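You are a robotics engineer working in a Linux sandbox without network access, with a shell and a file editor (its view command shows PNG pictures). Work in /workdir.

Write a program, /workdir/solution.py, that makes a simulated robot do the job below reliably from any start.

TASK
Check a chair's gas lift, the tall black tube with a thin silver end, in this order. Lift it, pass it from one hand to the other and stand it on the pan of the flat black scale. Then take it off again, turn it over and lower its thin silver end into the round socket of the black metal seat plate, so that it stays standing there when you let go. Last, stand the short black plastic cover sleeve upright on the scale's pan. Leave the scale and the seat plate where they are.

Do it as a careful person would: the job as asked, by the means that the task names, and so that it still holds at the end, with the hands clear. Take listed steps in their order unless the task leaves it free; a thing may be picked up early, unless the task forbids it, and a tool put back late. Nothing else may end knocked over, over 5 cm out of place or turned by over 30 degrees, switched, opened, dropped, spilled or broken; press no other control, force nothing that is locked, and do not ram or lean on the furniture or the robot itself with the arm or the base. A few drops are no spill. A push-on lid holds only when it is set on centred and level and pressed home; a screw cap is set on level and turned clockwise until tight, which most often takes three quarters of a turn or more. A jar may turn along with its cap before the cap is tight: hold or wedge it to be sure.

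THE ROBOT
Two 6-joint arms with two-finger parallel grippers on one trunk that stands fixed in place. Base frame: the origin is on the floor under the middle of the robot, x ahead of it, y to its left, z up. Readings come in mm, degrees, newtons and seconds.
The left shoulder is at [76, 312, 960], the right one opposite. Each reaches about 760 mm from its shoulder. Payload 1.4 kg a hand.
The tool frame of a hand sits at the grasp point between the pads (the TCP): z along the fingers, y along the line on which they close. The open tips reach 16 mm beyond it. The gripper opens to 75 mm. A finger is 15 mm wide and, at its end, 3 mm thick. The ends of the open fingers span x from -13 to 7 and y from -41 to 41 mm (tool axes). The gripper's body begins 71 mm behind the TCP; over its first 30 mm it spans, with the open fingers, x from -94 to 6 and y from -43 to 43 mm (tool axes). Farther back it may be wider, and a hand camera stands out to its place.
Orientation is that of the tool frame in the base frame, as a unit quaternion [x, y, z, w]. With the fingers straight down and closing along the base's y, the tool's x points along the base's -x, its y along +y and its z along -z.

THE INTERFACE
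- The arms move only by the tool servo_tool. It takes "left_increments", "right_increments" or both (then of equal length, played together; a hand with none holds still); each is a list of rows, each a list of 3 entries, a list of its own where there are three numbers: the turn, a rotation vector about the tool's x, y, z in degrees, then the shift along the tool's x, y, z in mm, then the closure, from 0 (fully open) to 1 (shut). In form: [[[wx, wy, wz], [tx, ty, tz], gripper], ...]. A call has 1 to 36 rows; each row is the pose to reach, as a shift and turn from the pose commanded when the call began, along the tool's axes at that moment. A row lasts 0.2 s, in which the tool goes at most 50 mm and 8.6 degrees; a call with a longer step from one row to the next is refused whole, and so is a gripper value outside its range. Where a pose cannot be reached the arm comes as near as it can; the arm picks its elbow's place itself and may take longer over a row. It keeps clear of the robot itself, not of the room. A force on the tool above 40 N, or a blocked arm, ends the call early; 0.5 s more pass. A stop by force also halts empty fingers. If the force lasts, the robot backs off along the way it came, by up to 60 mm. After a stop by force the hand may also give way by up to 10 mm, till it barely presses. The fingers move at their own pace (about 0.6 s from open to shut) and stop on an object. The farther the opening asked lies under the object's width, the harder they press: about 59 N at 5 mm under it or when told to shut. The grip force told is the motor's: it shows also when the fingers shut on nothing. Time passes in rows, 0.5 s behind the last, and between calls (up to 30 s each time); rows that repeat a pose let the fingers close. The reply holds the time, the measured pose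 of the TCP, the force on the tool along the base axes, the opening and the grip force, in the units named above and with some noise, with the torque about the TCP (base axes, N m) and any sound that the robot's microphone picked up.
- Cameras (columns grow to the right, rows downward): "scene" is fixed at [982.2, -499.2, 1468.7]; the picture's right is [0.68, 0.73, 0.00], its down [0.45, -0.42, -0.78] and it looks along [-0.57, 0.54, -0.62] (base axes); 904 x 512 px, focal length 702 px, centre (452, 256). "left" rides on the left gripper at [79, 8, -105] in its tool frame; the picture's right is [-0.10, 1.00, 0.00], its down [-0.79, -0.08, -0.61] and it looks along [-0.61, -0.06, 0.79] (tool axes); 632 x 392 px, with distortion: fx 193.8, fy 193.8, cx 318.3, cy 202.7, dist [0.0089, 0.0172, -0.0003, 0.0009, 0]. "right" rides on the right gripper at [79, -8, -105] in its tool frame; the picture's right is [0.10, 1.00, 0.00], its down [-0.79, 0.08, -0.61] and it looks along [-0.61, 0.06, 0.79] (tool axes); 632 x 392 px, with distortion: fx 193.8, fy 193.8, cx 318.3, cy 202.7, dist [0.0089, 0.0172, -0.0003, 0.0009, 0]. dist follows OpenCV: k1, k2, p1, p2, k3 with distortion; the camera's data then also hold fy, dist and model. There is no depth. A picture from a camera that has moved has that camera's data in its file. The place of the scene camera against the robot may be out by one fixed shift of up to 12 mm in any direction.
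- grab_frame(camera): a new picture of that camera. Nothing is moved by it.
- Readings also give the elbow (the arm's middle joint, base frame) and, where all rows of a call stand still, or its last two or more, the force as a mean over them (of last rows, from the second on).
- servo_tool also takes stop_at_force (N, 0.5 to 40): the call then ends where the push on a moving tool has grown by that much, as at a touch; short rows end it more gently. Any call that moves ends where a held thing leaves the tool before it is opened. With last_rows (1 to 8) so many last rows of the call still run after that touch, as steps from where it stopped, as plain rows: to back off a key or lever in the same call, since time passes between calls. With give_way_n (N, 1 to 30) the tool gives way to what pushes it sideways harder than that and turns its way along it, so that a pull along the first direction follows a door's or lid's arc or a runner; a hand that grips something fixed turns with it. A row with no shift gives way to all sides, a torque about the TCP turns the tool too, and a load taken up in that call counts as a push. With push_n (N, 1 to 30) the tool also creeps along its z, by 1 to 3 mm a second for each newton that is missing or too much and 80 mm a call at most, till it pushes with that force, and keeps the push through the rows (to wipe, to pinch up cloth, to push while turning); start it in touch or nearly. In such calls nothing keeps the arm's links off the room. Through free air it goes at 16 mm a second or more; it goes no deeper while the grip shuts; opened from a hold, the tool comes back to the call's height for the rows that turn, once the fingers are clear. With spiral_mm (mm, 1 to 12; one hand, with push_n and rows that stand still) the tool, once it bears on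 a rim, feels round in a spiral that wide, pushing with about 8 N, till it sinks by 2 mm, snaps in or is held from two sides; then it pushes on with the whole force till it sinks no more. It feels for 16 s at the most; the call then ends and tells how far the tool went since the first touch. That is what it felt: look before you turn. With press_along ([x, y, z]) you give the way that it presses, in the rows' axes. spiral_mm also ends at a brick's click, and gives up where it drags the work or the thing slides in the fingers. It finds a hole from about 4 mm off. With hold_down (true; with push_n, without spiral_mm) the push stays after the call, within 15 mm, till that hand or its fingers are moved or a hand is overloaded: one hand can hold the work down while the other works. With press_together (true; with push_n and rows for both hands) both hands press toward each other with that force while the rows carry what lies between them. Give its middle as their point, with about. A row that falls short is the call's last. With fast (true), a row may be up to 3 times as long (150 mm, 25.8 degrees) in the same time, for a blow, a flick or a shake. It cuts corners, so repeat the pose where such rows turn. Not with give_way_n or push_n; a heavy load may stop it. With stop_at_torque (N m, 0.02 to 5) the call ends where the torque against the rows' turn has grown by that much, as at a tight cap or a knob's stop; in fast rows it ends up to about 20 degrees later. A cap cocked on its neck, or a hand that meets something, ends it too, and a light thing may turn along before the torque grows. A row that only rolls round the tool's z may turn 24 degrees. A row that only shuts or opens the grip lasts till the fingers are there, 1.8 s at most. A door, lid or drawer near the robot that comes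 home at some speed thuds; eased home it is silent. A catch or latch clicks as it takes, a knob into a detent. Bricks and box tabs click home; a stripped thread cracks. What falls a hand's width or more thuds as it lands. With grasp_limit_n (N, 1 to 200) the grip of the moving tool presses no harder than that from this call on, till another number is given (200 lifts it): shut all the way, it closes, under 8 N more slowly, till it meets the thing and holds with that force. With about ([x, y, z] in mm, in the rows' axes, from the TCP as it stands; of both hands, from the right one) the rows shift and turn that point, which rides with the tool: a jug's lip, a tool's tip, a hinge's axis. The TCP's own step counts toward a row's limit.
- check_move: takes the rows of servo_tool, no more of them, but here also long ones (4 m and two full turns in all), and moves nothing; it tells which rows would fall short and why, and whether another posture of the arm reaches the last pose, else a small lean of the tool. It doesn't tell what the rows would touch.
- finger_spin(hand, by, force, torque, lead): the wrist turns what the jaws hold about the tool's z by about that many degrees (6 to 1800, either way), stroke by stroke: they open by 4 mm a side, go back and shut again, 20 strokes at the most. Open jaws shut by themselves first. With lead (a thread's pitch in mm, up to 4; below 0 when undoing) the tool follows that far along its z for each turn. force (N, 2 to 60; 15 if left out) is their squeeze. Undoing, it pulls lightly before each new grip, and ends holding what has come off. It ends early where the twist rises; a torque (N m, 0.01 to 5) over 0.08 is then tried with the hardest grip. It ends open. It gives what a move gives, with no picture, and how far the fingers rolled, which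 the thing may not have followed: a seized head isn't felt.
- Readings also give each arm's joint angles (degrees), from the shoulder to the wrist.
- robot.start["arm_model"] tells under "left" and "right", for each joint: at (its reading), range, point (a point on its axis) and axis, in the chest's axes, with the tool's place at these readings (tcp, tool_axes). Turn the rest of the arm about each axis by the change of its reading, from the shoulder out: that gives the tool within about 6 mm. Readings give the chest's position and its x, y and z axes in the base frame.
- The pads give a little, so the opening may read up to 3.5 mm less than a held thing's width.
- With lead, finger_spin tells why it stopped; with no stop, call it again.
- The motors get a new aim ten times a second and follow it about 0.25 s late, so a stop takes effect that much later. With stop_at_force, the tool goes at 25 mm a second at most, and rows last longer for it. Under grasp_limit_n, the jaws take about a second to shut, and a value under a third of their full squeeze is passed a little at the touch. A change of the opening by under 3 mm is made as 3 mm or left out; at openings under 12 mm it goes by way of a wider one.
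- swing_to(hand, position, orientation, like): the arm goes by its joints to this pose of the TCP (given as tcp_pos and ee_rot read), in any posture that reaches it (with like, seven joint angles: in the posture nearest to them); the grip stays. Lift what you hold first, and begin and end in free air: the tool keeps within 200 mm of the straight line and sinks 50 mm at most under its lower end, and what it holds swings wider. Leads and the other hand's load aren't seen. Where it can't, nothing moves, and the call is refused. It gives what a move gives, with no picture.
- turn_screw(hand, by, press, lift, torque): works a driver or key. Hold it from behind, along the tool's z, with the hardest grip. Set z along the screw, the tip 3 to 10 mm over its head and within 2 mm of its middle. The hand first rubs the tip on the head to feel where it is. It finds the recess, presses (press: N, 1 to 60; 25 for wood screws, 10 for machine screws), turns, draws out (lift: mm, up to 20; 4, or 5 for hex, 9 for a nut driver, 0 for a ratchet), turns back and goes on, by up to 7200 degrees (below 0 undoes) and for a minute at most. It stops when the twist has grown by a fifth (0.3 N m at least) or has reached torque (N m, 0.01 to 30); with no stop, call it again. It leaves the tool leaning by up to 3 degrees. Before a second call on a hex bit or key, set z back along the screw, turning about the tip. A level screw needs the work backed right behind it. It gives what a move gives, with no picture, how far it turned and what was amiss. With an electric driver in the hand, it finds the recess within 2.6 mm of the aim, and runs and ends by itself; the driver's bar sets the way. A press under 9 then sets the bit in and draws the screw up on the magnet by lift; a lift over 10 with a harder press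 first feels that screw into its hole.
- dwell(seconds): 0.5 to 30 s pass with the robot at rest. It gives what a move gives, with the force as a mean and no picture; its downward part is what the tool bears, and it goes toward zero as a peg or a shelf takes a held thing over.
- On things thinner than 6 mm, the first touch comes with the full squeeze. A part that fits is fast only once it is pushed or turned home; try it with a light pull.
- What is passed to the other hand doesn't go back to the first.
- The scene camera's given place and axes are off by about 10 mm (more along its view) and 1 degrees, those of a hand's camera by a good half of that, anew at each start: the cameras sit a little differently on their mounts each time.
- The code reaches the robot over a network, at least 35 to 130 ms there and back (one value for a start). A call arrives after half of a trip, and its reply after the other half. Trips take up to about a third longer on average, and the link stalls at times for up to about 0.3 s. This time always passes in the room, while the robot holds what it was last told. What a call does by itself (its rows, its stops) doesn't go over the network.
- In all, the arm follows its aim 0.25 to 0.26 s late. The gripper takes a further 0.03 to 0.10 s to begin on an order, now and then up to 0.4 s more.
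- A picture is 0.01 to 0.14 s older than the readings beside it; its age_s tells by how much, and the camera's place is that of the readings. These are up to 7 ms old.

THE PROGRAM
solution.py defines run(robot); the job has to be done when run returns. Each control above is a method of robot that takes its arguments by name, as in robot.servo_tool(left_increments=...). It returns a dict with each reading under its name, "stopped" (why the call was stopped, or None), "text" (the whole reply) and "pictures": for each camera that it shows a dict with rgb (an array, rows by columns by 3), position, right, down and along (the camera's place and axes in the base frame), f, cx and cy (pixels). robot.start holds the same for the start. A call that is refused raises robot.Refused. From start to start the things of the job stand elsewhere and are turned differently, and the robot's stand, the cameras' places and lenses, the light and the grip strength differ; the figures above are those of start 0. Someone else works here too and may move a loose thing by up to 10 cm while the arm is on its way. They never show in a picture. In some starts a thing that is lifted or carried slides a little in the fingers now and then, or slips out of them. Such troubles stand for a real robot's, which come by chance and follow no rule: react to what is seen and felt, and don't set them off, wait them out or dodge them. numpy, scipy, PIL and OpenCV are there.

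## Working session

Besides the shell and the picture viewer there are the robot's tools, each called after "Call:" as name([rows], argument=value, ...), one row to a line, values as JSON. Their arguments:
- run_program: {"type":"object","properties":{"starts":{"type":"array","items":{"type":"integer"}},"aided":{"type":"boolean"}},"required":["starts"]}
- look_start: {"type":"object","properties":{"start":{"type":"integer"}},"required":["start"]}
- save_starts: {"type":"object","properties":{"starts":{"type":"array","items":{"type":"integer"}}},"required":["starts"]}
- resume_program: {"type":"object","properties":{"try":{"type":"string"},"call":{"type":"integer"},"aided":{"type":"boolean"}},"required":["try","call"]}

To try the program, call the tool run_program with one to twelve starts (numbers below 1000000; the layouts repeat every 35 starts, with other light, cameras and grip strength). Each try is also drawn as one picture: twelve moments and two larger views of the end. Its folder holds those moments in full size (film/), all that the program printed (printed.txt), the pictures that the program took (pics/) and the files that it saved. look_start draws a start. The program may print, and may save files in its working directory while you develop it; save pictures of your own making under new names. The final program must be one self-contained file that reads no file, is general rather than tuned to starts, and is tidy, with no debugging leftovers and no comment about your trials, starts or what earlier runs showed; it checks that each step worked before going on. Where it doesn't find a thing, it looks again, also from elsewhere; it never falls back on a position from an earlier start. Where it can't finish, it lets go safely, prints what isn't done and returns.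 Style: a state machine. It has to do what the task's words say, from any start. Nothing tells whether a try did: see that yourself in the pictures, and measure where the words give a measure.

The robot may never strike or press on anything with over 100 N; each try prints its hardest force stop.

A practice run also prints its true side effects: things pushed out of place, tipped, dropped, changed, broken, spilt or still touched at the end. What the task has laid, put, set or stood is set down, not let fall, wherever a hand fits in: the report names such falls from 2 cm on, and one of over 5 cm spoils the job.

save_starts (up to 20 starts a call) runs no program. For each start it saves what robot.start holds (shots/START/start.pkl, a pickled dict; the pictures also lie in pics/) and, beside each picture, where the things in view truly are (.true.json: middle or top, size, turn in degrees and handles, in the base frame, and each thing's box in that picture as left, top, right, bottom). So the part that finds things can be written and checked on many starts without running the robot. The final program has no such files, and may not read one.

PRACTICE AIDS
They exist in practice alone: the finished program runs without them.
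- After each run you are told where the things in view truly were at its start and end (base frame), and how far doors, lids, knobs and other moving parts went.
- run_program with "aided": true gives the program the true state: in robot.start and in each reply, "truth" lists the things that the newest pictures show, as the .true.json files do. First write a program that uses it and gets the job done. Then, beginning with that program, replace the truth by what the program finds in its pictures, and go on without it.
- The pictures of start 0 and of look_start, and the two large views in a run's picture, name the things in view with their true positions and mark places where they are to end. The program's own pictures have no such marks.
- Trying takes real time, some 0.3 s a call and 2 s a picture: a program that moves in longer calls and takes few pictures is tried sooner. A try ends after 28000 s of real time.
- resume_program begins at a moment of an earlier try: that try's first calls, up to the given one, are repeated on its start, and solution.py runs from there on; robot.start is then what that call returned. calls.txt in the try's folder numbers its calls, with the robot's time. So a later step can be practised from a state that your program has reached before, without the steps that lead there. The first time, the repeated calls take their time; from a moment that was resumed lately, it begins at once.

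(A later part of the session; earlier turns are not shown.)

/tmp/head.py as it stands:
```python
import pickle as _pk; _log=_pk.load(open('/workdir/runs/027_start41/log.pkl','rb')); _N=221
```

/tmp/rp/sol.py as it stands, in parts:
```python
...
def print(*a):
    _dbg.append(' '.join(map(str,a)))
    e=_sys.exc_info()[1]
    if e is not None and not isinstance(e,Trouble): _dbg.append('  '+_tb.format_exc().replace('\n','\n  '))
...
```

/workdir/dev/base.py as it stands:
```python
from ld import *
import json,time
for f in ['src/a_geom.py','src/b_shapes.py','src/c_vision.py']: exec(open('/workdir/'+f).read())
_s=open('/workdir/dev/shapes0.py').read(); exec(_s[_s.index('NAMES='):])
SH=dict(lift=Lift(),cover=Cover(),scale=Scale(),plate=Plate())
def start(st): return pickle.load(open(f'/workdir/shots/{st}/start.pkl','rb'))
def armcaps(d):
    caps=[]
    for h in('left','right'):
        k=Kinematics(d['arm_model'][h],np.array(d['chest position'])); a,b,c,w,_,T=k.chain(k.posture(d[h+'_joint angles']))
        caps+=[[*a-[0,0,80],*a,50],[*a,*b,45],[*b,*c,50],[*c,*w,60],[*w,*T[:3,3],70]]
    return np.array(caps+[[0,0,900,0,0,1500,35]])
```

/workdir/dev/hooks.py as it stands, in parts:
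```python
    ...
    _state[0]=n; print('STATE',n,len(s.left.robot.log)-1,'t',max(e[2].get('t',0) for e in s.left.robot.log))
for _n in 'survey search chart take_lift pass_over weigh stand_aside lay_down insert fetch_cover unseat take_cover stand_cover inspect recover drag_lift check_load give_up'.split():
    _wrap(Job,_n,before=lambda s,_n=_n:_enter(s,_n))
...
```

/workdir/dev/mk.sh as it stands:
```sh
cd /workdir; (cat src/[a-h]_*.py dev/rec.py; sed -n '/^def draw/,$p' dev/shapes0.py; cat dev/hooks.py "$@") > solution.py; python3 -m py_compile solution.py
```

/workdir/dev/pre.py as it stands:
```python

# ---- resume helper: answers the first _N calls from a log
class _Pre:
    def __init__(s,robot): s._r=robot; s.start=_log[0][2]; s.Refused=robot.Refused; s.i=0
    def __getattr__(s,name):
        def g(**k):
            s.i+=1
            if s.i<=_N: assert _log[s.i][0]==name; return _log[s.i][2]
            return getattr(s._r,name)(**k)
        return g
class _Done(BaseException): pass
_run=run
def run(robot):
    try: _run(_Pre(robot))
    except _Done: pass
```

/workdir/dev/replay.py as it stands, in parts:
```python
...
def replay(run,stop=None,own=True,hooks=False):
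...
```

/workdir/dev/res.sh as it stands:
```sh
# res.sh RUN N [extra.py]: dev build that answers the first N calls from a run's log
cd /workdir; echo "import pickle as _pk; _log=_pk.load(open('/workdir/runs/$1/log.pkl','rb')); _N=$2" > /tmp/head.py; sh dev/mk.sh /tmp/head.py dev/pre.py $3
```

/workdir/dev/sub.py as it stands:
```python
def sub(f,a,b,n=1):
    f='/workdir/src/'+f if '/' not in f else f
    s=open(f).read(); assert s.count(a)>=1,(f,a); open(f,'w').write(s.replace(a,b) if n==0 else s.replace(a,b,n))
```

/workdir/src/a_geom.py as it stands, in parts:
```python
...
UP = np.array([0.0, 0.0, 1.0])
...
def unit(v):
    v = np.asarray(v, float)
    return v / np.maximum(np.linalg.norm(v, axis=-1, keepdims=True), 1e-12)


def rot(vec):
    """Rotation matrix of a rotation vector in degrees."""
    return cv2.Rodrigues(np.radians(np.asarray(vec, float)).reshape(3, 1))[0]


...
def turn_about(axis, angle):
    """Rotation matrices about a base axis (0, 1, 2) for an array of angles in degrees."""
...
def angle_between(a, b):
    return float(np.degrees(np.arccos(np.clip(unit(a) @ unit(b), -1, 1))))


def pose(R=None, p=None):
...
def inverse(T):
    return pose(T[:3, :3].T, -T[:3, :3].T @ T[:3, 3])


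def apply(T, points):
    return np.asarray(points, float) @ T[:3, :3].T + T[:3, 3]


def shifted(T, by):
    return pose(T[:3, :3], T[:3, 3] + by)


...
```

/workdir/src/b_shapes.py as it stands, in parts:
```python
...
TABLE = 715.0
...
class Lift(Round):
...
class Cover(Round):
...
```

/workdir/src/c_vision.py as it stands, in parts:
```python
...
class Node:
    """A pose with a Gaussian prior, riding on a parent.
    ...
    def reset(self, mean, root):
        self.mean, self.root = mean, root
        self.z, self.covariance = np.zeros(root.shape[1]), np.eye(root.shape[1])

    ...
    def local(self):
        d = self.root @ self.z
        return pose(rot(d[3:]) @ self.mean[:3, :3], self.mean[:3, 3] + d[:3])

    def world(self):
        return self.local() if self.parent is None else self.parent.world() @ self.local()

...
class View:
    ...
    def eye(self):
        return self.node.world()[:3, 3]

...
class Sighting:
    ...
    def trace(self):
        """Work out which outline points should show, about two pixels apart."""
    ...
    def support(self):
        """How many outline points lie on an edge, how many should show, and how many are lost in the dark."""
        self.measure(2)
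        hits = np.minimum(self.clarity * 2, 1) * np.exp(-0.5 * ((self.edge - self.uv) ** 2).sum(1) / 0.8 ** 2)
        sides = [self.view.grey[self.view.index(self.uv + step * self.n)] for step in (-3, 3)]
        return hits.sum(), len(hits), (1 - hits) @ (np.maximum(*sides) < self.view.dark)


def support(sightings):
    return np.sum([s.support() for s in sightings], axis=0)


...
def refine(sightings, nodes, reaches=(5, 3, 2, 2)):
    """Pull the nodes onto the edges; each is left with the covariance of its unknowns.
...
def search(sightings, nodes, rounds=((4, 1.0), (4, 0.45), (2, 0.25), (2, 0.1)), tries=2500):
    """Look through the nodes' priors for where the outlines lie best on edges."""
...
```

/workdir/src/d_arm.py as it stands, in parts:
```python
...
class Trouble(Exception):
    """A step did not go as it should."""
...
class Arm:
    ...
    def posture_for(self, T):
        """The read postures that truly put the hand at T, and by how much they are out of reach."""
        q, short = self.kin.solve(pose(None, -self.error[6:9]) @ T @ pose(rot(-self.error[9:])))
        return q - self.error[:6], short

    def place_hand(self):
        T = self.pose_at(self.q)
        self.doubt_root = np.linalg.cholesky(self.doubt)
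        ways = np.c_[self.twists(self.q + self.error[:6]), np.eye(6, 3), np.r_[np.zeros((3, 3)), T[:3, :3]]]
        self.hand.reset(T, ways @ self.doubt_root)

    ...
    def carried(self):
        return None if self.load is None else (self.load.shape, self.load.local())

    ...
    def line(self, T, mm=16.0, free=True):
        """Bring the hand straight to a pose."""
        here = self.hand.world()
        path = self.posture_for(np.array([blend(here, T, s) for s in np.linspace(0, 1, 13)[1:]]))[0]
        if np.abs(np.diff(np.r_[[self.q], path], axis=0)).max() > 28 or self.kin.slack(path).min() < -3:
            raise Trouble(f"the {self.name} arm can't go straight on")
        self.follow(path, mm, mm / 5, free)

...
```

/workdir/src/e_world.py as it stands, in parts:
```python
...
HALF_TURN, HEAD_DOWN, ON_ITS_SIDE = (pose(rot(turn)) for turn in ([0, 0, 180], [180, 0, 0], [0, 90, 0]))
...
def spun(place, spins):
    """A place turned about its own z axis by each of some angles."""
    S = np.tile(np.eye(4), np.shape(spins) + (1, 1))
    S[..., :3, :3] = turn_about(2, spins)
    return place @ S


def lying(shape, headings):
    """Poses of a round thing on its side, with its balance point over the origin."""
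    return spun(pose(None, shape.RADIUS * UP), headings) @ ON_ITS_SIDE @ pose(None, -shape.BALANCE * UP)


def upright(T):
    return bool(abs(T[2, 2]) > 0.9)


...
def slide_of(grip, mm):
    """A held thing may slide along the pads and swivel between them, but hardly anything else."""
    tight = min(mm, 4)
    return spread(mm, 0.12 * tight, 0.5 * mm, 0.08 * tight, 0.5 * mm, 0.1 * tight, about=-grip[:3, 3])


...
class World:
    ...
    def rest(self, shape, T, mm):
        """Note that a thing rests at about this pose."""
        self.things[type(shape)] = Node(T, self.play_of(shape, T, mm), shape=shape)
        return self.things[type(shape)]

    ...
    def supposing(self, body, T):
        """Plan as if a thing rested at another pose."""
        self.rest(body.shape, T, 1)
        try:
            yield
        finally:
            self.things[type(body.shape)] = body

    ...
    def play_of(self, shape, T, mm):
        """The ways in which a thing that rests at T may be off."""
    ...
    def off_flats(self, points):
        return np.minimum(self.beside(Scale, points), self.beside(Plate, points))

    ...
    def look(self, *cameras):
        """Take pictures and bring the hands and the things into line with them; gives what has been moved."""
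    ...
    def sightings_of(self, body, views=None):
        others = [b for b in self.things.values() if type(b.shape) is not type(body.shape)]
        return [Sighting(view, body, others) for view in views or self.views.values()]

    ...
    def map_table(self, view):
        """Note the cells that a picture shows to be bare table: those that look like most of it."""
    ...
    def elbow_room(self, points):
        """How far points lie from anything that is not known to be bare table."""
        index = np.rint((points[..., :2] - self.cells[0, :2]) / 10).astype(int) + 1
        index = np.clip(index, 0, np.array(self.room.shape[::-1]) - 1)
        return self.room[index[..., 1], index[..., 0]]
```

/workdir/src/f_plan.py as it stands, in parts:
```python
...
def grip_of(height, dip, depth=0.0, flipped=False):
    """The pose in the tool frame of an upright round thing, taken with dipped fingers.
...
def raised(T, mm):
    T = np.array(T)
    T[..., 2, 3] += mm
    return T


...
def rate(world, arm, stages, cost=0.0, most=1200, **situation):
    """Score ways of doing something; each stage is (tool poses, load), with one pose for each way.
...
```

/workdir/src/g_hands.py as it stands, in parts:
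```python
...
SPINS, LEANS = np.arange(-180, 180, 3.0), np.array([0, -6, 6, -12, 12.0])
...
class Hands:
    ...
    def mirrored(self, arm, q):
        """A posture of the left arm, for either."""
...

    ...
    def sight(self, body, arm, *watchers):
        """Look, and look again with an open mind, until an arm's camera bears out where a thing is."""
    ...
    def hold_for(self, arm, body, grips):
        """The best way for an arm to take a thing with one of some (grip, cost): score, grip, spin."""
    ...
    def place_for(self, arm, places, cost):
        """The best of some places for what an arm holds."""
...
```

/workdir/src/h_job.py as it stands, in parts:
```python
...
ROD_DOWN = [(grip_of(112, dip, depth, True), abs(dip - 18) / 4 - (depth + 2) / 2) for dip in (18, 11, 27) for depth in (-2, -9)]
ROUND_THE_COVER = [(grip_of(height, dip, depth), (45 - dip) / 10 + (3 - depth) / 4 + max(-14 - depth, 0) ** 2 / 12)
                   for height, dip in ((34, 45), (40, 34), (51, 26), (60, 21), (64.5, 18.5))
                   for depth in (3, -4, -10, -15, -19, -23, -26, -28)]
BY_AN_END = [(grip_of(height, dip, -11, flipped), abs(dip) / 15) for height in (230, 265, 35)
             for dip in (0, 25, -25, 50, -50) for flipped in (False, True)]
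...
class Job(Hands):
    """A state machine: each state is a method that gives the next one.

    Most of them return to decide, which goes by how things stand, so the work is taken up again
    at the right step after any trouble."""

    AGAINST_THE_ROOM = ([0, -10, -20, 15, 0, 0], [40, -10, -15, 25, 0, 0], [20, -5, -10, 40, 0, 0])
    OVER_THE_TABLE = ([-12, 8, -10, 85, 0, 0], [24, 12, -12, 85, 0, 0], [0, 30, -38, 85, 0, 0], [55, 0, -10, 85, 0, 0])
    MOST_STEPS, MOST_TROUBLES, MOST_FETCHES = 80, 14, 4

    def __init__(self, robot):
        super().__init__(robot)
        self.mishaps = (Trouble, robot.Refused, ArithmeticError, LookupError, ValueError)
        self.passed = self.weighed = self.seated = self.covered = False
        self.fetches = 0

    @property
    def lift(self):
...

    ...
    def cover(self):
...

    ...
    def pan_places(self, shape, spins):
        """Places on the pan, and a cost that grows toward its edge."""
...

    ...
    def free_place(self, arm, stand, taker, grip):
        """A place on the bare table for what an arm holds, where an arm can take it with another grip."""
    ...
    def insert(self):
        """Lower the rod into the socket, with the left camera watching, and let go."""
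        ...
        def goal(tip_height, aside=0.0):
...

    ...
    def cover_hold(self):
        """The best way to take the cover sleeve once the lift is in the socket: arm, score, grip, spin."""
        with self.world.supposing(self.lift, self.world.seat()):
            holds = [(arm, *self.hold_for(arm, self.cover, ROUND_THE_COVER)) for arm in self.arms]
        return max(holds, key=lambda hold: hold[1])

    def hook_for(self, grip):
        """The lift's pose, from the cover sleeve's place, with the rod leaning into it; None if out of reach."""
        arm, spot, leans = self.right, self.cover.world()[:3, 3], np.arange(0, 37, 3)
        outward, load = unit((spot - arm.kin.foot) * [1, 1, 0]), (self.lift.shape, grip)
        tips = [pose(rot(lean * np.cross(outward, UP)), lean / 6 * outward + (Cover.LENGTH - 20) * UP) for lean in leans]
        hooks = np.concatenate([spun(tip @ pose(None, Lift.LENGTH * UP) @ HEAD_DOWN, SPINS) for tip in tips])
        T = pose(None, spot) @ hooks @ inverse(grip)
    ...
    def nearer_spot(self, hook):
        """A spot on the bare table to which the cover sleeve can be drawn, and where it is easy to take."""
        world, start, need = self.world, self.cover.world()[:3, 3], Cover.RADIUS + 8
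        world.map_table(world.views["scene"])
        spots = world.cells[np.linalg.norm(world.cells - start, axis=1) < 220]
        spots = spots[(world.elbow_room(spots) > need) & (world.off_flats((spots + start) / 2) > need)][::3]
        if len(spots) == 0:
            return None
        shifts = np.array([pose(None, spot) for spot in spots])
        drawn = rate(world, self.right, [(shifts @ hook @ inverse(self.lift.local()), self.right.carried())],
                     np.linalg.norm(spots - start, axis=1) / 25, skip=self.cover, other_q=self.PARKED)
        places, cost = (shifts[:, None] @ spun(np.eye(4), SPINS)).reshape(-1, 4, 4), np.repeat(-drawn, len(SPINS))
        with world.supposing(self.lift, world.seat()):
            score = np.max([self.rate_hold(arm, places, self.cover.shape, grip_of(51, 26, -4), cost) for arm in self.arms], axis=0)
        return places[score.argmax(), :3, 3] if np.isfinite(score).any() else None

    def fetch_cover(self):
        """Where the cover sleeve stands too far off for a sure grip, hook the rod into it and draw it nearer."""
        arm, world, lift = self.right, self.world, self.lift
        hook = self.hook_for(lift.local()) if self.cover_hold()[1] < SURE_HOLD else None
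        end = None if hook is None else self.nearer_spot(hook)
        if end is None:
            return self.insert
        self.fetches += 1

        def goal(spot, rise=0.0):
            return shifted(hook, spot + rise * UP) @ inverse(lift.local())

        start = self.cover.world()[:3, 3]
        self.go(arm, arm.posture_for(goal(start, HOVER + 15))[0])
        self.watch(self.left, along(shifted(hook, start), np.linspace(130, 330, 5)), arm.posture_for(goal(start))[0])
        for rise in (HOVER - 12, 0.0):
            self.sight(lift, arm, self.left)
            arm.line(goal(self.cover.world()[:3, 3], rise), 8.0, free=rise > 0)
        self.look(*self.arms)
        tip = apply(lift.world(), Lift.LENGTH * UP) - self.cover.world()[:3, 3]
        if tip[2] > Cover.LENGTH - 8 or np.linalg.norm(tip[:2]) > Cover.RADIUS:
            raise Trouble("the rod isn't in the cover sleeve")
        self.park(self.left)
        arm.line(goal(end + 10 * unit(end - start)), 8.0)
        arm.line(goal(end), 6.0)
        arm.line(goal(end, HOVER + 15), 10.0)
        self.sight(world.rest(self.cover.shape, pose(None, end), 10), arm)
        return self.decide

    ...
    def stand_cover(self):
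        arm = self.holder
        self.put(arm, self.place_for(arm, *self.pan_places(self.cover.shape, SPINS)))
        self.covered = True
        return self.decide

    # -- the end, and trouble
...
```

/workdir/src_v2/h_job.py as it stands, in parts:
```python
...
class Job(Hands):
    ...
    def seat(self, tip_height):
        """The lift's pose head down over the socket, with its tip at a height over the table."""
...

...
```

```bash
cd /workdir && cat > dev/t26.py <<'E'
from replay import *
J,G,loc=replay('030_start72',227)
globals().update({k:v for k,v in G.items() if not k.startswith('__') and k not in('replay','print')})
W=J.world; c=J.cover; T0=c.world(); print(T0)
for name,v in W.views.items():
    for flip in (0,1):
        T=T0@pose(None,Cover.LENGTH*UP)@HEAD_DOWN if flip else T0
        b=Node(T,W.play_of(c.shape,T,8),shape=c.shape); s=W.sightings_of(b,[v])
        if s[0].trace()>6:
            search(s,[b]); refine(s,[b]); print(name,flip,np.round(support(s),1),np.round(b.world()[:3,3],1))
import time
for spot in ((720,-150),(680,-165),(640,-180),(620,-130),(700,40),(640,60)):
    out=[]
    for h in range(0,360,30):
        W.rest(c.shape,pose(None,[*spot,TABLE])@lying(c.shape,h),1)
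        t=time.time(); a,sc,g,sp=J.cover_hold()
        out.append('  -- ' if g is None else f'{a.name[0]}{sc:4.0f}')
    print(spot,' '.join(out),round(time.time()-t,1))
cv2.imwrite('/tmp/bare.png',cv2.resize(W.bare.T[::-1,::-1].astype(np.uint8)*255,None,fx=4,fy=4,interpolation=0))
E
cd dev && timeout 550 python3 t26.py 2>&1 | tail -22
```

```text
Trouble in fetch_cover: stopped in row 6 (right hand): the held thing left the tool; the commanded pose is now the measured one
Trouble in stand_cover: stopped in row 6 (right hand): the held thing left the tool; the commanded pose is now the measured one
replay: End('end at 227')
[[   0.      0.34    0.94  774.87]
 [  -0.      0.94   -0.34 -119.98]
 [  -1.      0.      0.    748.3 ]
 [   0.      0.      0.      1.  ]]
scene 0 [37.  41.   2.1] [ 774.8 -120.2  748.3]
scene 1 [31.7 38.   4.3] [ 846.6 -145.9  748.3]
right 0 [47.9 61.   7.6] [ 774.8 -119.8  748.3]
right 1 [45.5 60.   2.1] [ 838.6 -143.7  748.3]
(720, -150)   --    --    --    --  r -16   --    --    --    --    --    --    --  0.5
(680, -165)   --    --    --  r -29 r -10   --    --    --    --    --    --    --  0.5
(640, -180)   --    --    --  r -17 r  -7   --    --    --    --    --    --    --  0.5
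(620, -130)   --    --  l -38 r -20 r  -8 r -46   --  l -30   --    --    --    --  0.5
(700, 40)   --    --    --  l -19   --  r -26   --  l -33 l -28 r -24   --    --  0.5
(640, 60)   --    --  l -23 l  -8 r -39 r -17   --  l -34 l -11 r -17 r -36   --  0.5
```

```bash
cd /workdir && python3 - <<'E'
import sys; sys.path.insert(0,'dev')
from sub import sub
sub('h_job.py','''BY_AN_END = [''','''FALLEN_COVER = [(grip_of(height, dip, depth, flipped), 9 - dip / 12 - depth / 4) for height in (22, 44)
                for dip in (0, -20, -40, -55) for depth in (-2, -12) for flipped in (False, True)]
BY_AN_END = [''')
sub('h_job.py','''        with self.world.supposing(self.lift, self.world.seat()):
            holds = [(arm, *self.hold_for(arm, self.cover, ROUND_THE_COVER)) for arm in self.arms]
        return max(holds, key=lambda hold: hold[1])

    def hook_for(self, grip):
        """The lift's pose, from the cover sleeve's place, with the rod leaning into it; None if out of reach."""
        arm, spot, leans = self.right, self.cover.world()[:3, 3], np.arange(0, 37, 3)
        outward, load = unit((spot - arm.kin.foot) * [1, 1, 0]), (self.lift.shape, grip)
        tips = [pose(rot(lean * np.cross(outward, UP)), lean / 6 * outward + (Cover.LENGTH - 20) * UP) for lean in leans]
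''','''        grips = ROUND_THE_COVER + FALLEN_COVER * (not upright(self.cover.world()))
        with self.world.supposing(self.lift, self.world.seat()):
            holds = [(arm, *self.hold_for(arm, self.cover, grips)) for arm in self.arms]
        return max(holds, key=lambda hold: hold[1])

    def cover_spot(self):
        """The point on which the cover sleeve stands or lies."""
        T = self.cover.world()
        return T[:3, 3] if upright(T) else apply(T, Cover.BALANCE * UP) - Cover.RADIUS * UP

    def hook_for(self, grip):
        """The lift's pose, from the cover sleeve's spot, with the rod leaning into it or, if it lies, behind it."""
        arm, spot, stands = self.right, self.cover_spot(), upright(self.cover.world())
        outward, load = unit((spot - arm.kin.foot) * [1, 1, 0]), (self.lift.shape, grip)
        leans = np.arange(0, 37 if stands else 46, 3)
        beyond, height = (leans / 6, Cover.LENGTH - 20) if stands else (68 + 0.6 * leans, Cover.RADIUS)
        tips = [pose(rot(lean * np.cross(outward, UP)), mm * outward + height * UP) for lean, mm in zip(leans, beyond)]
''')
sub('h_job.py','''        world, start, need = self.world, self.cover.world()[:3, 3], Cover.RADIUS + 8
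        world.map_table(world.views["scene"])
        spots = world.cells[np.linalg.norm(world.cells - start, axis=1) < 220]
''','''        world, start, need = self.world, self.cover_spot(), Cover.RADIUS + 8
        world.map_table(world.views["scene"])
        if not upright(self.cover.world()):
            spots = start + np.arange(60, 170, 10)[:, None] * unit((self.right.kin.foot - start) * [1, 1, 0])
            spots = spots[np.minimum.accumulate(world.off_flats(spots)) > need + 30]
            return spots[-1] if len(spots) else None
        spots = world.cells[np.linalg.norm(world.cells - start, axis=1) < 220]
''')
sub('h_job.py','''        start = self.cover.world()[:3, 3]
''','''        start = self.cover_spot()
''')
sub('h_job.py','''            arm.line(goal(self.cover.world()[:3, 3], rise), 8.0, free=rise > 0)
        self.look(*self.arms)
        tip = apply(lift.world(), Lift.LENGTH * UP) - self.cover.world()[:3, 3]
        if tip[2] > Cover.LENGTH - 8 or np.linalg.norm(tip[:2]) > Cover.RADIUS:
            raise Trouble("the rod isn't in the cover sleeve")
''','''            arm.line(goal(self.cover_spot(), rise), 8.0, free=rise > 0)
        self.look(*self.arms)
        miss = apply(lift.world(), Lift.LENGTH * UP) - apply(shifted(hook, self.cover_spot()), Lift.LENGTH * UP)
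        if miss[2] > 12 or np.linalg.norm(miss[:2]) > 30:
            raise Trouble("the rod hasn't caught the cover sleeve")
''')
sub('h_job.py','''        self.sight(world.rest(self.cover.shape, pose(None, end), 10), arm)
''','''        self.sight(world.rest(self.cover.shape, shifted(self.cover.world(), end - self.cover_spot()), 10), arm)
''')
sub('h_job.py','''"""Where the cover sleeve stands too far off for a sure grip, hook the rod into it and draw it nearer."""''','''"""Where the cover sleeve is too far off for a sure grip, catch it with the rod and draw it nearer."""''')
sub('h_job.py','''        arm = self.holder
        self.put(arm, self.place_for(arm, *self.pan_places(self.cover.shape, SPINS)))
        self.covered = True
        return self.decide
''','''        try:
            place = self.place_for(self.holder, *self.pan_places(self.cover.shape, SPINS))
        except Trouble:
            return self.lay_cover_down
        self.put(self.holder, place)
        self.covered = True
        return self.decide

    def lay_cover_down(self):
        """This grip can't stand the cover sleeve up, so lay it where it can be taken with a better one."""
        arm, good = self.holder, grip_of(51, 26, -4)
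        for taker, grip in ((arm, good), (arm.other, good), (arm, grip_of(44, 0, -2)), (arm, grip_of(22, 0, -2, True))):
            try:
                place = self.free_place(arm, False, taker, grip)
            except Trouble:
                continue
            self.put(arm, place)
            return self.decide
        raise Trouble("there is no room to lay the cover sleeve down")
''')
sub('/workdir/dev/hooks.py',"drag_lift check_load","drag_lift lay_cover_down check_load")
E
sh dev/mk.sh
cat > dev/t27.py <<'E'
from replay import *
import time,sys
J,G,loc=replay(sys.argv[1],int(sys.argv[2]),own=False)
globals().update({k:v for k,v in G.items() if not k.startswith('__') and k not in('replay','print')})
W=J.world; shape=J.cover.shape
def setq(a,q): a.q=q; a.aim=q; a.place_hand()
def put(arm,place):
    arm.load=None; setq(arm,J.mirrored(arm,J.PARKED)); return W.rest(shape,place,1)
J.put=put
for spot in eval(sys.argv[3]):
    out=[]; t=time.time()
    for h in range(0,360,30):
        for a in J.arms: a.load=None; setq(a,J.mirrored(a,J.PARKED))
        W.rest(shape,pose(None,[*spot,TABLE])@lying(shape,h),1); s=''
        for k in range(4):
            a,sc,g,sp=J.cover_hold()
            if g is None: s+='--'; break
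            s+=f'{a.name[0]}{-sc:.0f}'
            c=J.cover; setq(a,a.posture_for(raised(spun(c.world(),sp)@inverse(g),50))[0]); c.parent=a.hand; a.load=c; c.reset(g,slide_of(g,1))
            try:
                n=J.stand_cover()
                if n==J.decide: s+='!'; break
                n()
            except Trouble as e: s+='X'; break
        out.append(s)
    print(spot,' '.join(out),round(time.time()-t),flush=True)
E
cd dev && (timeout 570 python3 t27.py 030_start72 227 "[(720,-150),(680,-165),(620,-130)]" 2>&1 | tail -3 & timeout 570 python3 t27.py 030_start72 227 "[(700,40),(640,60),(760,100)]" 2>&1 | tail -3; wait)
```

```text
(700, 40) l22l3! l22l3! r23r4! l19! l18! l20! l23! l20! r25! r24! l18l3! l19l3! 32
(640, 60) l14l3! l15l3! r16r4! l8! l14! l15! l14! l15! l11! l16l3! l14l3! l15l3! 34
(760, 100) l32l3! l28l3! -- -- l30! -- -- l30! -- -- l29l3! l33l3! 27
(720, -150) r20r4! r20r4! r35r3! r36r3! r16! r21! r22! r20! r36! r36r3! r24r3! r20r4! 40
(680, -165) r17r4! r20r3! r25r4! r22r4! r10! r16! r18! r20! r24r3! r21r3! r19r3! r17r4! 44
(620, -130) r14r3! r16r3! r21r3! r13r4! r8! r14! r14! r15! r19r3! r13r4! r13r4! r14r3! 42
```

```bash
cd /workdir && sh dev/res.sh 030_start72 226
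```

```text
(no output)
```

Call:
resume_program(try="030_start72", call=226, aided=true)

```text
start 72: the program ran to its end; ended at 769 s after 153 calls; force stops 0; side effects: lift cover tipped; picture: runs/031_start72/film.png
truly, at the start (base frame, mm): gas lift middle [355.0, 187.0, 860.0], turned -117.0 degrees; parts scale pan top [458.0, 11.0, 733.0], turned -90.0 degrees; gas lift socket top [478.0, -268.0, 746.0], turned 102.0 degrees; gas lift cover middle [759.0, -28.0, 746.0], turned 87.0 degrees; parts scale tare button middle [354.0, -44.0, 734.0], slid to -0.0 (shut 0.0, open 2.0); tilt tension knob middle [383.0, -289.0, 764.0], turned to 0.0 degrees (shut 0.0, open 720.0); height lever middle [439.0, -91.0, 746.0], turned to -0.0 degrees (shut 0.0, open 6.0); seat plate middle [434.0, -278.0, 746.0], turned 102.0 degrees; parts scale middle [440.0, 11.0, 724.0], turned -90.0 degrees
truly, at the end (base frame, mm): gas lift middle [478.0, -268.0, 889.0], turned -40.0 degrees; parts scale pan top [458.0, 11.0, 733.0], turned -90.0 degrees; gas lift socket top [478.0, -268.0, 746.0], turned 103.0 degrees; gas lift cover middle [767.0, -227.0, 749.0], turned -110.0 degrees; tilt tension knob middle [384.0, -289.0, 764.0], turned to 0.0 degrees (shut 0.0, open 720.0)
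truly, parts that move: parts scale tare button slides from 0 (shut) to 2 (open) mm: -0 at the start, -0 to -0 on the way, -0 at the end; tilt tension knob turns from 0 (shut) to 720 (open) degrees: 0 at the start, 0 to 0 on the way, 0 at the end; height lever turns from 0 (shut) to 6 (open) degrees: -0 at the start, -0 to -0 on the way, -0 at the end; inner sleeve of the cover slides from 0 (shut) to 46 (open) mm: -0 at the start, -0 to -0 on the way, 0 at the end; middle sleeve of the cover slides from 0 (shut) to 46 (open) mm: -0 at the start, -0 to 5.7 on the way, 5.7 at the end; driver bit turns from 0 (shut) to 360 (open) degrees: -0 at the start, -0 to -0 on the way, -0 at the end; direction slide slides from 0 (shut) to 12 (open) mm: 0 at the start, 0 to 0 on the way, 0 at the end; driver trigger slides from 0 (shut) to 7 (open) mm: -0 at the start, -0 to -0 on the way, -0 at the end
: the held thing left the tool; the commanded pose is now
Trouble in fetch_cover: the right arm can't go straight on
Trouble in fetch_cover: the cover sleeve isn't seen where it should be
Trouble in unseat: the cover sleeve is out of reach
Trouble in unseat: the cover sleeve is out of reach
Trouble in unseat: the cover sleeve is out of reach
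Trouble in unseat: the cover sleeve is out of reach
Trouble in unseat: the cover sleeve is out of reach
Trouble in unseat: the cover sleeve is out of reach
Trouble in unseat: the cover sleeve is out of reach
Not done: standing the cover sleeve on the scale
```

```bash
cd /workdir && grep -n "" runs/031_start72/dbg.txt | sed -n '/STATE unseat/,$p' | cut -c1-175 | head -80
```

```text
180:STATE unseat 226 t 427.4
181:  hold right -11.5 [-2.0 -0.0 112.0] dip -18
182:  227 go r 3 [3, -27, 60, -15, 2, -2] [-1.2 1.1 -2.6][-0.1 0.3 0.2]
183:  L229 sr se:96/- sc:97/- ga:76/94 co:97/93 | [478.3 -268.9 891.0] t179.7 err [0.3 -0.9 2.0] 180 tip [0.2 -0.1 31.0] 0.6s
184:  230 go r 1 [3, -19, 69, -31, 2, -3] [0.9 0.2 1.4][0.5 -0.1 -0.2]
185:  L232 sr se:96/- sc:97/- ga:75/94 co:97/91 | [478.3 -269.0 891.0] t179.7 err [0.3 -1.0 2.0] 180 tip [0.1 -0.1 31.0] 0.6s
186:  233 line r [-0.2 0.7 0.3][-0.0 -0.3 0.1]
187:  L235 sr se:96/- sc:97/- ga:70/94 co:98/89 | [478.3 -268.9 891.0] t179.7 err [0.3 -0.9 2.0] 180 tip [0.1 -0.0 31.0] 0.6s
188:  236 line r [0.2 0.2 -0.1][-0.1 -0.2 0.1]
189:  L238 sr se:95/- sc:97/- ga:57/92 co:98/91 | [478.1 -269.0 891.0] t179.8 err [0.1 -1.0 2.0] 180 tip [0.1 -0.1 31.0] 0.4s
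190:  239 grip r 1.0 49.3
191:  241 line r [0.5 0.4 2.3][-0.1 -0.4 0.1] tip [5.0 -0.5 86.6]
192:  L243 sr se:96/- sc:97/- ga:41/82 co:98/89 | [479.6 -269.5 942.1] t177.5 err [0.6 -1.5 2.1] 180 s110 dip-20 dep0 tip [8.3 -1.7 82.2] 1.1s
193:STATE fetch_cover 243 t 489.4
194:  hold left -inf None
195:  hold right -inf None
196:  244 go r 2 [13, 75, -45, -43, 1, -3] [0.7 -1.9 1.5][-0.2 0.2 0.0]
197:  245 go l 1 [-10, 54, -29, 1, -11, 6] [2.3 0.4 -1.3][0.6 0.3 -0.3]
198:  L248 srl se:96/-/- sc:97/-/- ga:85/80/84 co:-/-/80 | [816.0 -127.9 922.4] t150.9 err [-2.0 0.1 -0.6] 151 s105 dip-17 dep3 1.6s
199:  249 line r [0.5 -2.1 1.4][0.3 -0.2 -0.2]
200:  L252 srl se:96/-/- sc:97/-/- ga:76/88/85 co:-/-/82 | [817.2 -128.9 910.1] t146.8 err [-1.8 -0.9 0.1] 147 s104 dip-16 dep3 1.2s
201:  253 line r [0.3 0.4 2.1][-0.1 -0.3 -0.0]
202:  L256 slr se:95/-/- sc:97/-/- ga:67/89/88 co:-/82/- | [817.5 -129.9 871.9] t146.5 err [-1.5 -0.9 -0.1] 147 s104 dip-17 dep3 1.5s
203:  257 go l 1 [42, -15, 0, 85, 0, 0] [1.6 -0.7 -2.4][-0.1 -0.4 0.1]
204:Trouble in fetch_cover: the right arm can't go straight on
205:STATE recover 257 t 527.9
206:  260 line r [-0.3 -0.2 -9.3][-0.2 0.9 -0.0]
207:  L263 slr se:96/-/- sc:97/-/- ga:76/-/92 co:-/-/- | [817.2 -131.0 911.1] t147.5 err [-0.8 -1.0 -0.9] 148 s102 dip-16 dep3 1.1s
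208:STATE check_load 263 t 534.3
209:  L266 slr se:96/-/- sc:97/-/- ga:76/-/92 co:-/-/- | [817.3 -131.1 911.2] t147.5 err [-0.7 -1.1 -0.8] 148 s102 dip-16 dep3 1.1s
210:STATE fetch_cover 266 t 534.3
211:  hold left -inf None
212:  hold right -inf None
213:  267 go r 1 [13, 74, -47, -41, 1, -2] [-0.5 0.9 4.5][0.1 -0.6 0.0]
214:  269 go l 1 [-20, 39, -4, -5, -28, 16] [1.4 1.1 2.0][0.2 -0.7 0.0]
215:  L272 srl se:96/-/81 sc:97/-/- ga:84/82/90 co:-/-/81 | [821.7 -130.0 945.3] t149.2 err [0.7 -1.0 -0.7] 150 s101 dip-16 dep4 1.5s
216:  273 line r [-0.3 -0.4 -0.6][0.2 0.1 -0.0]
217:  L276 srl se:97/-/83 sc:97/-/- ga:84/90/90 co:-/-/80 | [820.9 -129.2 913.3] t150.1 err [0.9 -1.2 -0.7] 151 s100 dip-16 dep3 1.5s
218:  277 line r [0.7 -0.2 -0.4][-0.1 -0.0 -0.0]
219:  L280 slr se:96/85/- sc:97/-/- ga:79/89/83 co:-/80/- | [821.5 -129.2 873.7] t150.3 err [0.5 -1.2 -0.3] 150 s100 dip-16 dep3 1.5s
220:  282 go l 1 [42, -15, 0, 85, 0, 0] [-0.4 -0.8 -1.8][-0.3 -0.1 0.3]
221:  283 line r [4.5 -0.2 -27.1][-2.1 8.2 -0.0] tip [228.1 111.6 -5.6]
222:  284 line r [3.9 0.3 -27.9][-2.0 7.9 0.1] tip [238.2 114.6 -6.1]
223:  285 line r [0.9 -0.2 -9.2][-0.6 2.5 -0.0]
224:  L287 sr se:96/- sc:97/- ga:84/88 co:4/- | [665.9 -163.1 930.1] t146.4 err [-0.1 -0.1 -1.9] 146 s101 dip-22 dep3 1.1s
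225:  L289 sr se:97/- sc:97/- ga:78/87 co:4/- | [663.8 -165.6 940.9] t144.7 err [-2.2 -2.6 8.9] 146 s102 dip-22 dep3 1.0s
226:  find cover sleeve 0.33 [673.4 -123.3 748.3][-1.0 0.3 0.0]
227:  L291 sr se:96/- sc:97/- ga:77/88 co:30/- | [663.8 -165.7 941.5] t144.7 err [-2.2 -2.7 9.5] 146 s101 dip-22 dep3 1.5s
228:Trouble in fetch_cover: the cover sleeve isn't seen where it should be
229:STATE recover 291 t 592.5
230:  294 line r [1.0 -0.0 2.3][0.1 -0.5 -0.0]
231:  L297 slr se:98/-/- sc:92/-/- ga:81/-/86 | [666.5 -166.8 996.7] t144.1 err [-0.5 -4.8 12.7] 146 s101 dip-23 dep3 1.1s
232:STATE check_load 297 t 603.1
233:  L300 slr se:98/-/- sc:92/-/- ga:80/-/87 | [667.2 -167.3 998.2] t144.0 err [0.2 -5.3 14.2] 146 s101 dip-23 dep3 1.1s
234:STATE search 300 t 603.1
235:  L303 slr se:97/-/- sc:92/-/- ga:80/-/87 | [667.6 -167.5 999.1] t144.0 err [0.6 -5.5 14.1] 145 s101 dip-23 dep3 1.1s
236:  find cover sleeve 0.27 [641.4 -90.1 715.0][0.0 0.0 1.0]
237:  find cover sleeve 0.33 [592.7 -86.5 748.3][1.0 -0.2 0.0]
238:  find cover sleeve 0.12 [749.0 369.3 715.0][0.0 0.0 1.0]
239:  find cover sleeve 0.22 [683.5 617.1 748.3][-0.4 -0.9 0.0]
240:  find cover sleeve 0.0 [0.0 0.0 0.0][0.0 0.0 1.0]
241:  find cover sleeve 0.0 [0.0 0.0 0.0][0.0 0.0 1.0]
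242:  305 go r 1 [-42, -15, 0, 85, 0, 0] [0.5 -2.0 1.5][-0.7 -0.4 -0.1]
243:  306 go l 1 [-12, 8, -10, 85, 0, 0] [-3.4 2.9 -1.8][1.0 1.1 -0.1]
244:  L309 slr se:95/91/98 sc:97/97/- ga:92/-/76 | [195.3 -423.4 1068.3] t134.3 err [-0.7 -0.4 0.3] 134 s100 dip-23 dep3 1.6s
245:  find cover sleeve 0.21 [532.9 -52.3 733.0][0.0 0.0 1.0]
246:  find cover sleeve 0.35 [554.0 37.3 767.7][-1.0 0.0 -0.0]
247:  find cover sleeve 0.33 [725.3 -611.5 715.0][0.0 0.0 1.0]
248:  find cover sleeve 0.4 [737.6 -585.3 748.3][-0.7 -0.7 0.0]
249:  find cover sleeve 0.39 [765.0 -240.3 715.0][0.0 0.0 1.0]
250:  find cover sleeve 0.65 [736.9 -217.8 748.3][0.9 -0.4 0.0]
251:  L312 slr se:94/91/98 sc:97/97/- ga:95/-/73 co:-/-/82 | [195.0 -423.5 1068.2] t134.4 err [-1.0 -0.5 0.2] 134 s100 dip-23 dep3 1.7s
252:STATE fetch_cover 312 t 627.0
253:  hold left -inf None
254:  hold right -inf None
255:STATE insert 312 t 627.0
256:  314 go r 2 [5, -9, 39, -6, 0, -3] [0.2 -0.2 -4.2][-0.0 0.8 0.1]
257:  315 go l 1 [-36, 42, -38, 35, -16, 13] [1.2 -2.1 3.2][-0.4 -0.6 -0.3]
258:  L318 srl se:96/-/99 sc:98/-/- ga:69/87/93 co:-/-/84 | [478.7 -267.4 950.6] t178.6 err [-0.3 -0.4 -0.4] 179 s93 dip-26 dep3 tip [4.9 1.2 90.7] 1.4s
259:  L322 slr se:95/98/- sc:98/-/- ga:71/91/85 co:-/84/- | [476.1 -267.3 924.6] t179.7 err [-0.9 -0.3 -0.4] 180 s92 dip-26 dep3 tip [-1.6 0.6 64.6] 1.5s
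```

```bash
cd /workdir && grep -n "" runs/031_start72/dbg.txt | sed -n '260,300p' | grep -v " L3" | cut -c1-150 | head -24; cat > dev/t28.py <<'E'
from replay import *
J,G,loc=replay('031_start72',313)
globals().update({k:v for k,v in G.items() if not k.startswith('__') and k not in('replay','print')})
W=J.world; print(J.cover.world(),J.fetches,J.right.kin.low,J.right.kin.high)
h=J.hook_for(J.lift.local()); print(h)
if h is not None: print(J.nearer_spot(h))
for g,c in ROD_DOWN:
    h=J.hook_for(g); print(None if h is None else angle_between(h[:3,2],-UP),end=' ')
E
cd dev && timeout 550 python3 t28.py 2>&1 | tail -12
```

```text
263:  335 line r [0.5 -0.8 2.0][-0.1 -0.2 -0.1] tip [1.3 -1.1 30.0]
265:  341 grip r 0.0 74.9
266:  342 line r [0.6 -1.3 2.3][0.1 -0.6 -0.3]
268:STATE take_cover 344 t 699.3
269:  hold left -inf None
270:  hold right -inf None
271:STATE unseat 344 t 699.3
272:  hold right -inf None
273:Trouble in unseat: the cover sleeve is out of reach
274:STATE recover 344 t 699.3
276:STATE take_cover 348 t 705.2
277:  hold left -inf None
278:  hold right -inf None
279:STATE unseat 348 t 705.2
280:  hold right -inf None
281:Trouble in unseat: the cover sleeve is out of reach
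282:STATE recover 348 t 705.2
284:STATE take_cover 352 t 711.3
285:  hold left -inf None
286:  hold right -inf None
287:STATE unseat 352 t 711.3
288:  hold right -inf None
289:Trouble in unseat: the cover sleeve is out of reach
290:STATE recover 352 t 711.3
Trouble in fetch_cover: stopped in row 6 (right hand): the held thing left the tool; the commanded pose is now the measured one
Trouble in stand_cover: stopped in row 6 (right hand): the held thing left the tool; the commanded pose is now the measured one
Trouble in fetch_cover: the right arm can't go straight on
Trouble in fetch_cover: the cover sleeve isn't seen where it should be
replay: End('end at 313')
[[   0.      0.35    0.94  736.94]
 [  -0.      0.94   -0.35 -217.53]
 [  -1.      0.      0.    748.3 ]
 [   0.      0.      0.      1.  ]] 4 [-148.  -88.  -88.  -88.  -88. -118.] [173. 118.  85.  88.  88. 118.]
None
None None None None None None 
```

```bash
cd /workdir && python3 - <<'E'
import sys; sys.path.insert(0,'dev')
from sub import sub
sub('h_job.py','MOST_STEPS, MOST_TROUBLES, MOST_FETCHES = 80, 14, 4','MOST_STEPS, MOST_TROUBLES, MOST_FETCHES = 120, 18, 8')
sub('h_job.py','''FALLEN_COVER = [(grip_of(height, dip, depth, flipped), 9 - dip / 12 - depth / 4) for height in (22, 44)
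                for dip in (0, -20, -40, -55) for depth in (-2, -12) for flipped in (False, True)]
''','''FALLEN_COVER = [(grip_of(height, dip, depth, flipped), 9 - dip / 12 - depth / 4)
                for height in (18, 46) for flipped in (False, True)
                for dip, depth in ((0, -2), (0, -12), (-20, -6), (-40, -2), (-40, -12), (-55, -8), (-64, -15))]
''')
sub('h_job.py','''    def hook_for(self, grip):
''','''    def rake_way(self):
        """A lying sleeve goes straight only along or across its axis: the one of those ways that leads most inward."""
        ways = turn_about(2, [0, 90, 180, 270]) @ unit(self.cover.world()[:3, 2] * [1, 1, 0])
        return ways[(ways @ (self.right.kin.foot - self.cover_spot())).argmax()]

    def hook_for(self, grip):
''')
sub('h_job.py','''        leans = np.arange(0, 37 if stands else 46, 3)
        beyond, height = (leans / 6, Cover.LENGTH - 20) if stands else (68 + 0.6 * leans, Cover.RADIUS)
        tips = [pose(rot(lean * np.cross(outward, UP)), mm * outward + height * UP) for lean, mm in zip(leans, beyond)]
''','''        catch, slant = ((Cover.LENGTH - 20) * UP, 1 / 6) if stands else (Cover.RADIUS * UP - 66 * self.rake_way(), 1 / 2)
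        leans = np.arange(0, 37, 3)
        tips = [pose(rot(lean * np.cross(outward, UP)), catch + slant * lean * outward) for lean in leans]
''')
sub('h_job.py','''        if not upright(self.cover.world()):
            spots = start + np.arange(60, 170, 10)[:, None] * unit((self.right.kin.foot - start) * [1, 1, 0])
            spots = spots[np.minimum.accumulate(world.off_flats(spots)) > need + 30]
            return spots[-1] if len(spots) else None
        spots = world.cells[np.linalg.norm(world.cells - start, axis=1) < 220]
        spots = spots[(world.elbow_room(spots) > need) & (world.off_flats((spots + start) / 2) > need)][::3]
        if len(spots) == 0:
            return None
        shifts = np.array([pose(None, spot) for spot in spots])
        drawn = rate(world, self.right, [(shifts @ hook @ inverse(self.lift.local()), self.right.carried())],
                     np.linalg.norm(spots - start, axis=1) / 25, skip=self.cover, other_q=self.PARKED)
        places, cost = (shifts[:, None] @ spun(np.eye(4), SPINS)).reshape(-1, 4, 4), np.repeat(-drawn, len(SPINS))
''','''        if stands:
            spots = world.cells[np.linalg.norm(world.cells - start, axis=1) < 220][::3]
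        else:
            spots = start + np.arange(45, 100, 10)[:, None] * self.rake_way()
        spots = spots[(world.elbow_room(spots) > need * stands) & (world.off_flats((spots + start) / 2) > need)]
        if len(spots) == 0:
            return None
        shifts = np.array([pose(None, spot) for spot in spots])
        drawn = rate(world, self.right, [(shifts @ hook @ inverse(self.lift.local()), self.right.carried())],
                     np.linalg.norm(spots - start, axis=1) / 25, skip=self.cover, other_q=self.PARKED)
        if not stands:
            return spots[np.isfinite(drawn)][-1] if np.isfinite(drawn).any() else None
        places, cost = (shifts[:, None] @ spun(np.eye(4), SPINS)).reshape(-1, 4, 4), np.repeat(-drawn, len(SPINS))
''')
sub('h_job.py','''        world, start, need = self.world, self.cover_spot(), Cover.RADIUS + 8
''','''        world, start, stands, need = self.world, self.cover_spot(), upright(self.cover.world()), Cover.RADIUS + 8
''')
E
sh dev/res.sh 030_start72 226
```

```text
(no output)
```

Call:
resume_program(try="030_start72", call=226, aided=true)

```text
start 72: the program ran to its end; ended at 891 s after 204 calls; force stops 0; side effects: none; picture: runs/032_start72/film.png
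truly, at the start (base frame, mm): gas lift middle [355.0, 187.0, 860.0], turned -117.0 degrees; parts scale pan top [458.0, 11.0, 733.0], turned -90.0 degrees; gas lift socket top [478.0, -268.0, 746.0], turned 102.0 degrees; gas lift cover middle [759.0, -28.0, 746.0], turned 87.0 degrees; parts scale tare button middle [354.0, -44.0, 734.0], slid to -0.0 (shut 0.0, open 2.0); tilt tension knob middle [383.0, -289.0, 764.0], turned to 0.0 degrees (shut 0.0, open 720.0); height lever middle [439.0, -91.0, 746.0], turned to -0.0 degrees (shut 0.0, open 6.0); seat plate middle [434.0, -278.0, 746.0], turned 102.0 degrees; parts scale middle [440.0, 11.0, 724.0], turned -90.0 degrees
truly, at the end (base frame, mm): gas lift middle [477.0, -268.0, 889.0], turned -40.0 degrees; gas lift socket top [477.0, -268.0, 746.0], turned 103.0 degrees; gas lift cover middle [465.0, 15.0, 764.0], turned -121.0 degrees; tilt tension knob middle [383.0, -290.0, 764.0], turned to 0.0 degrees (shut 0.0, open 720.0)
truly, parts that move: parts scale tare button slides from 0 (shut) to 2 (open) mm: -0 at the start, -0 to -0 on the way, -0 at the end; tilt tension knob turns from 0 (shut) to 720 (open) degrees: 0 at the start, 0 to 0 on the way, 0 at the end; height lever turns from 0 (shut) to 6 (open) degrees: -0 at the start, -0 to -0 on the way, -0 at the end; middle sleeve of the cover slides from 0 (shut) to 46 (open) mm: 5.7 at the start, 3.8 to 5.7 on the way, 3.8 at the end; inner sleeve of the cover slides from 0 (shut) to 46 (open) mm: 0 at the start, 0 to 0 on the way, -0 at the end; driver bit turns from 0 (shut) to 360 (open) degrees: -0 at the start, -0 to -0 on the way, -0 at the end; spray bottle trigger turns from 0 (shut) to 20 (open) degrees: -0 at the start, -0 to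 -0 on the way, -0 at the end; pack release turns from 0 (shut) to 12 (open) degrees: -0 at the start, -0 to -0 on the way, -0 at the end
Trouble in fetch_cover: stopped in row 6 (right hand): the held thing left the tool; the commanded pose is now
Trouble in stand_cover: stopped in row 6 (right hand): the held thing left the tool; the commanded pose is now
Trouble in take_cover: stopped in row 7 (right hand): the held thing left the tool; the commanded pose is now 
Trouble in lay_cover_down: the cover sleeve has left the fingers
OK
```

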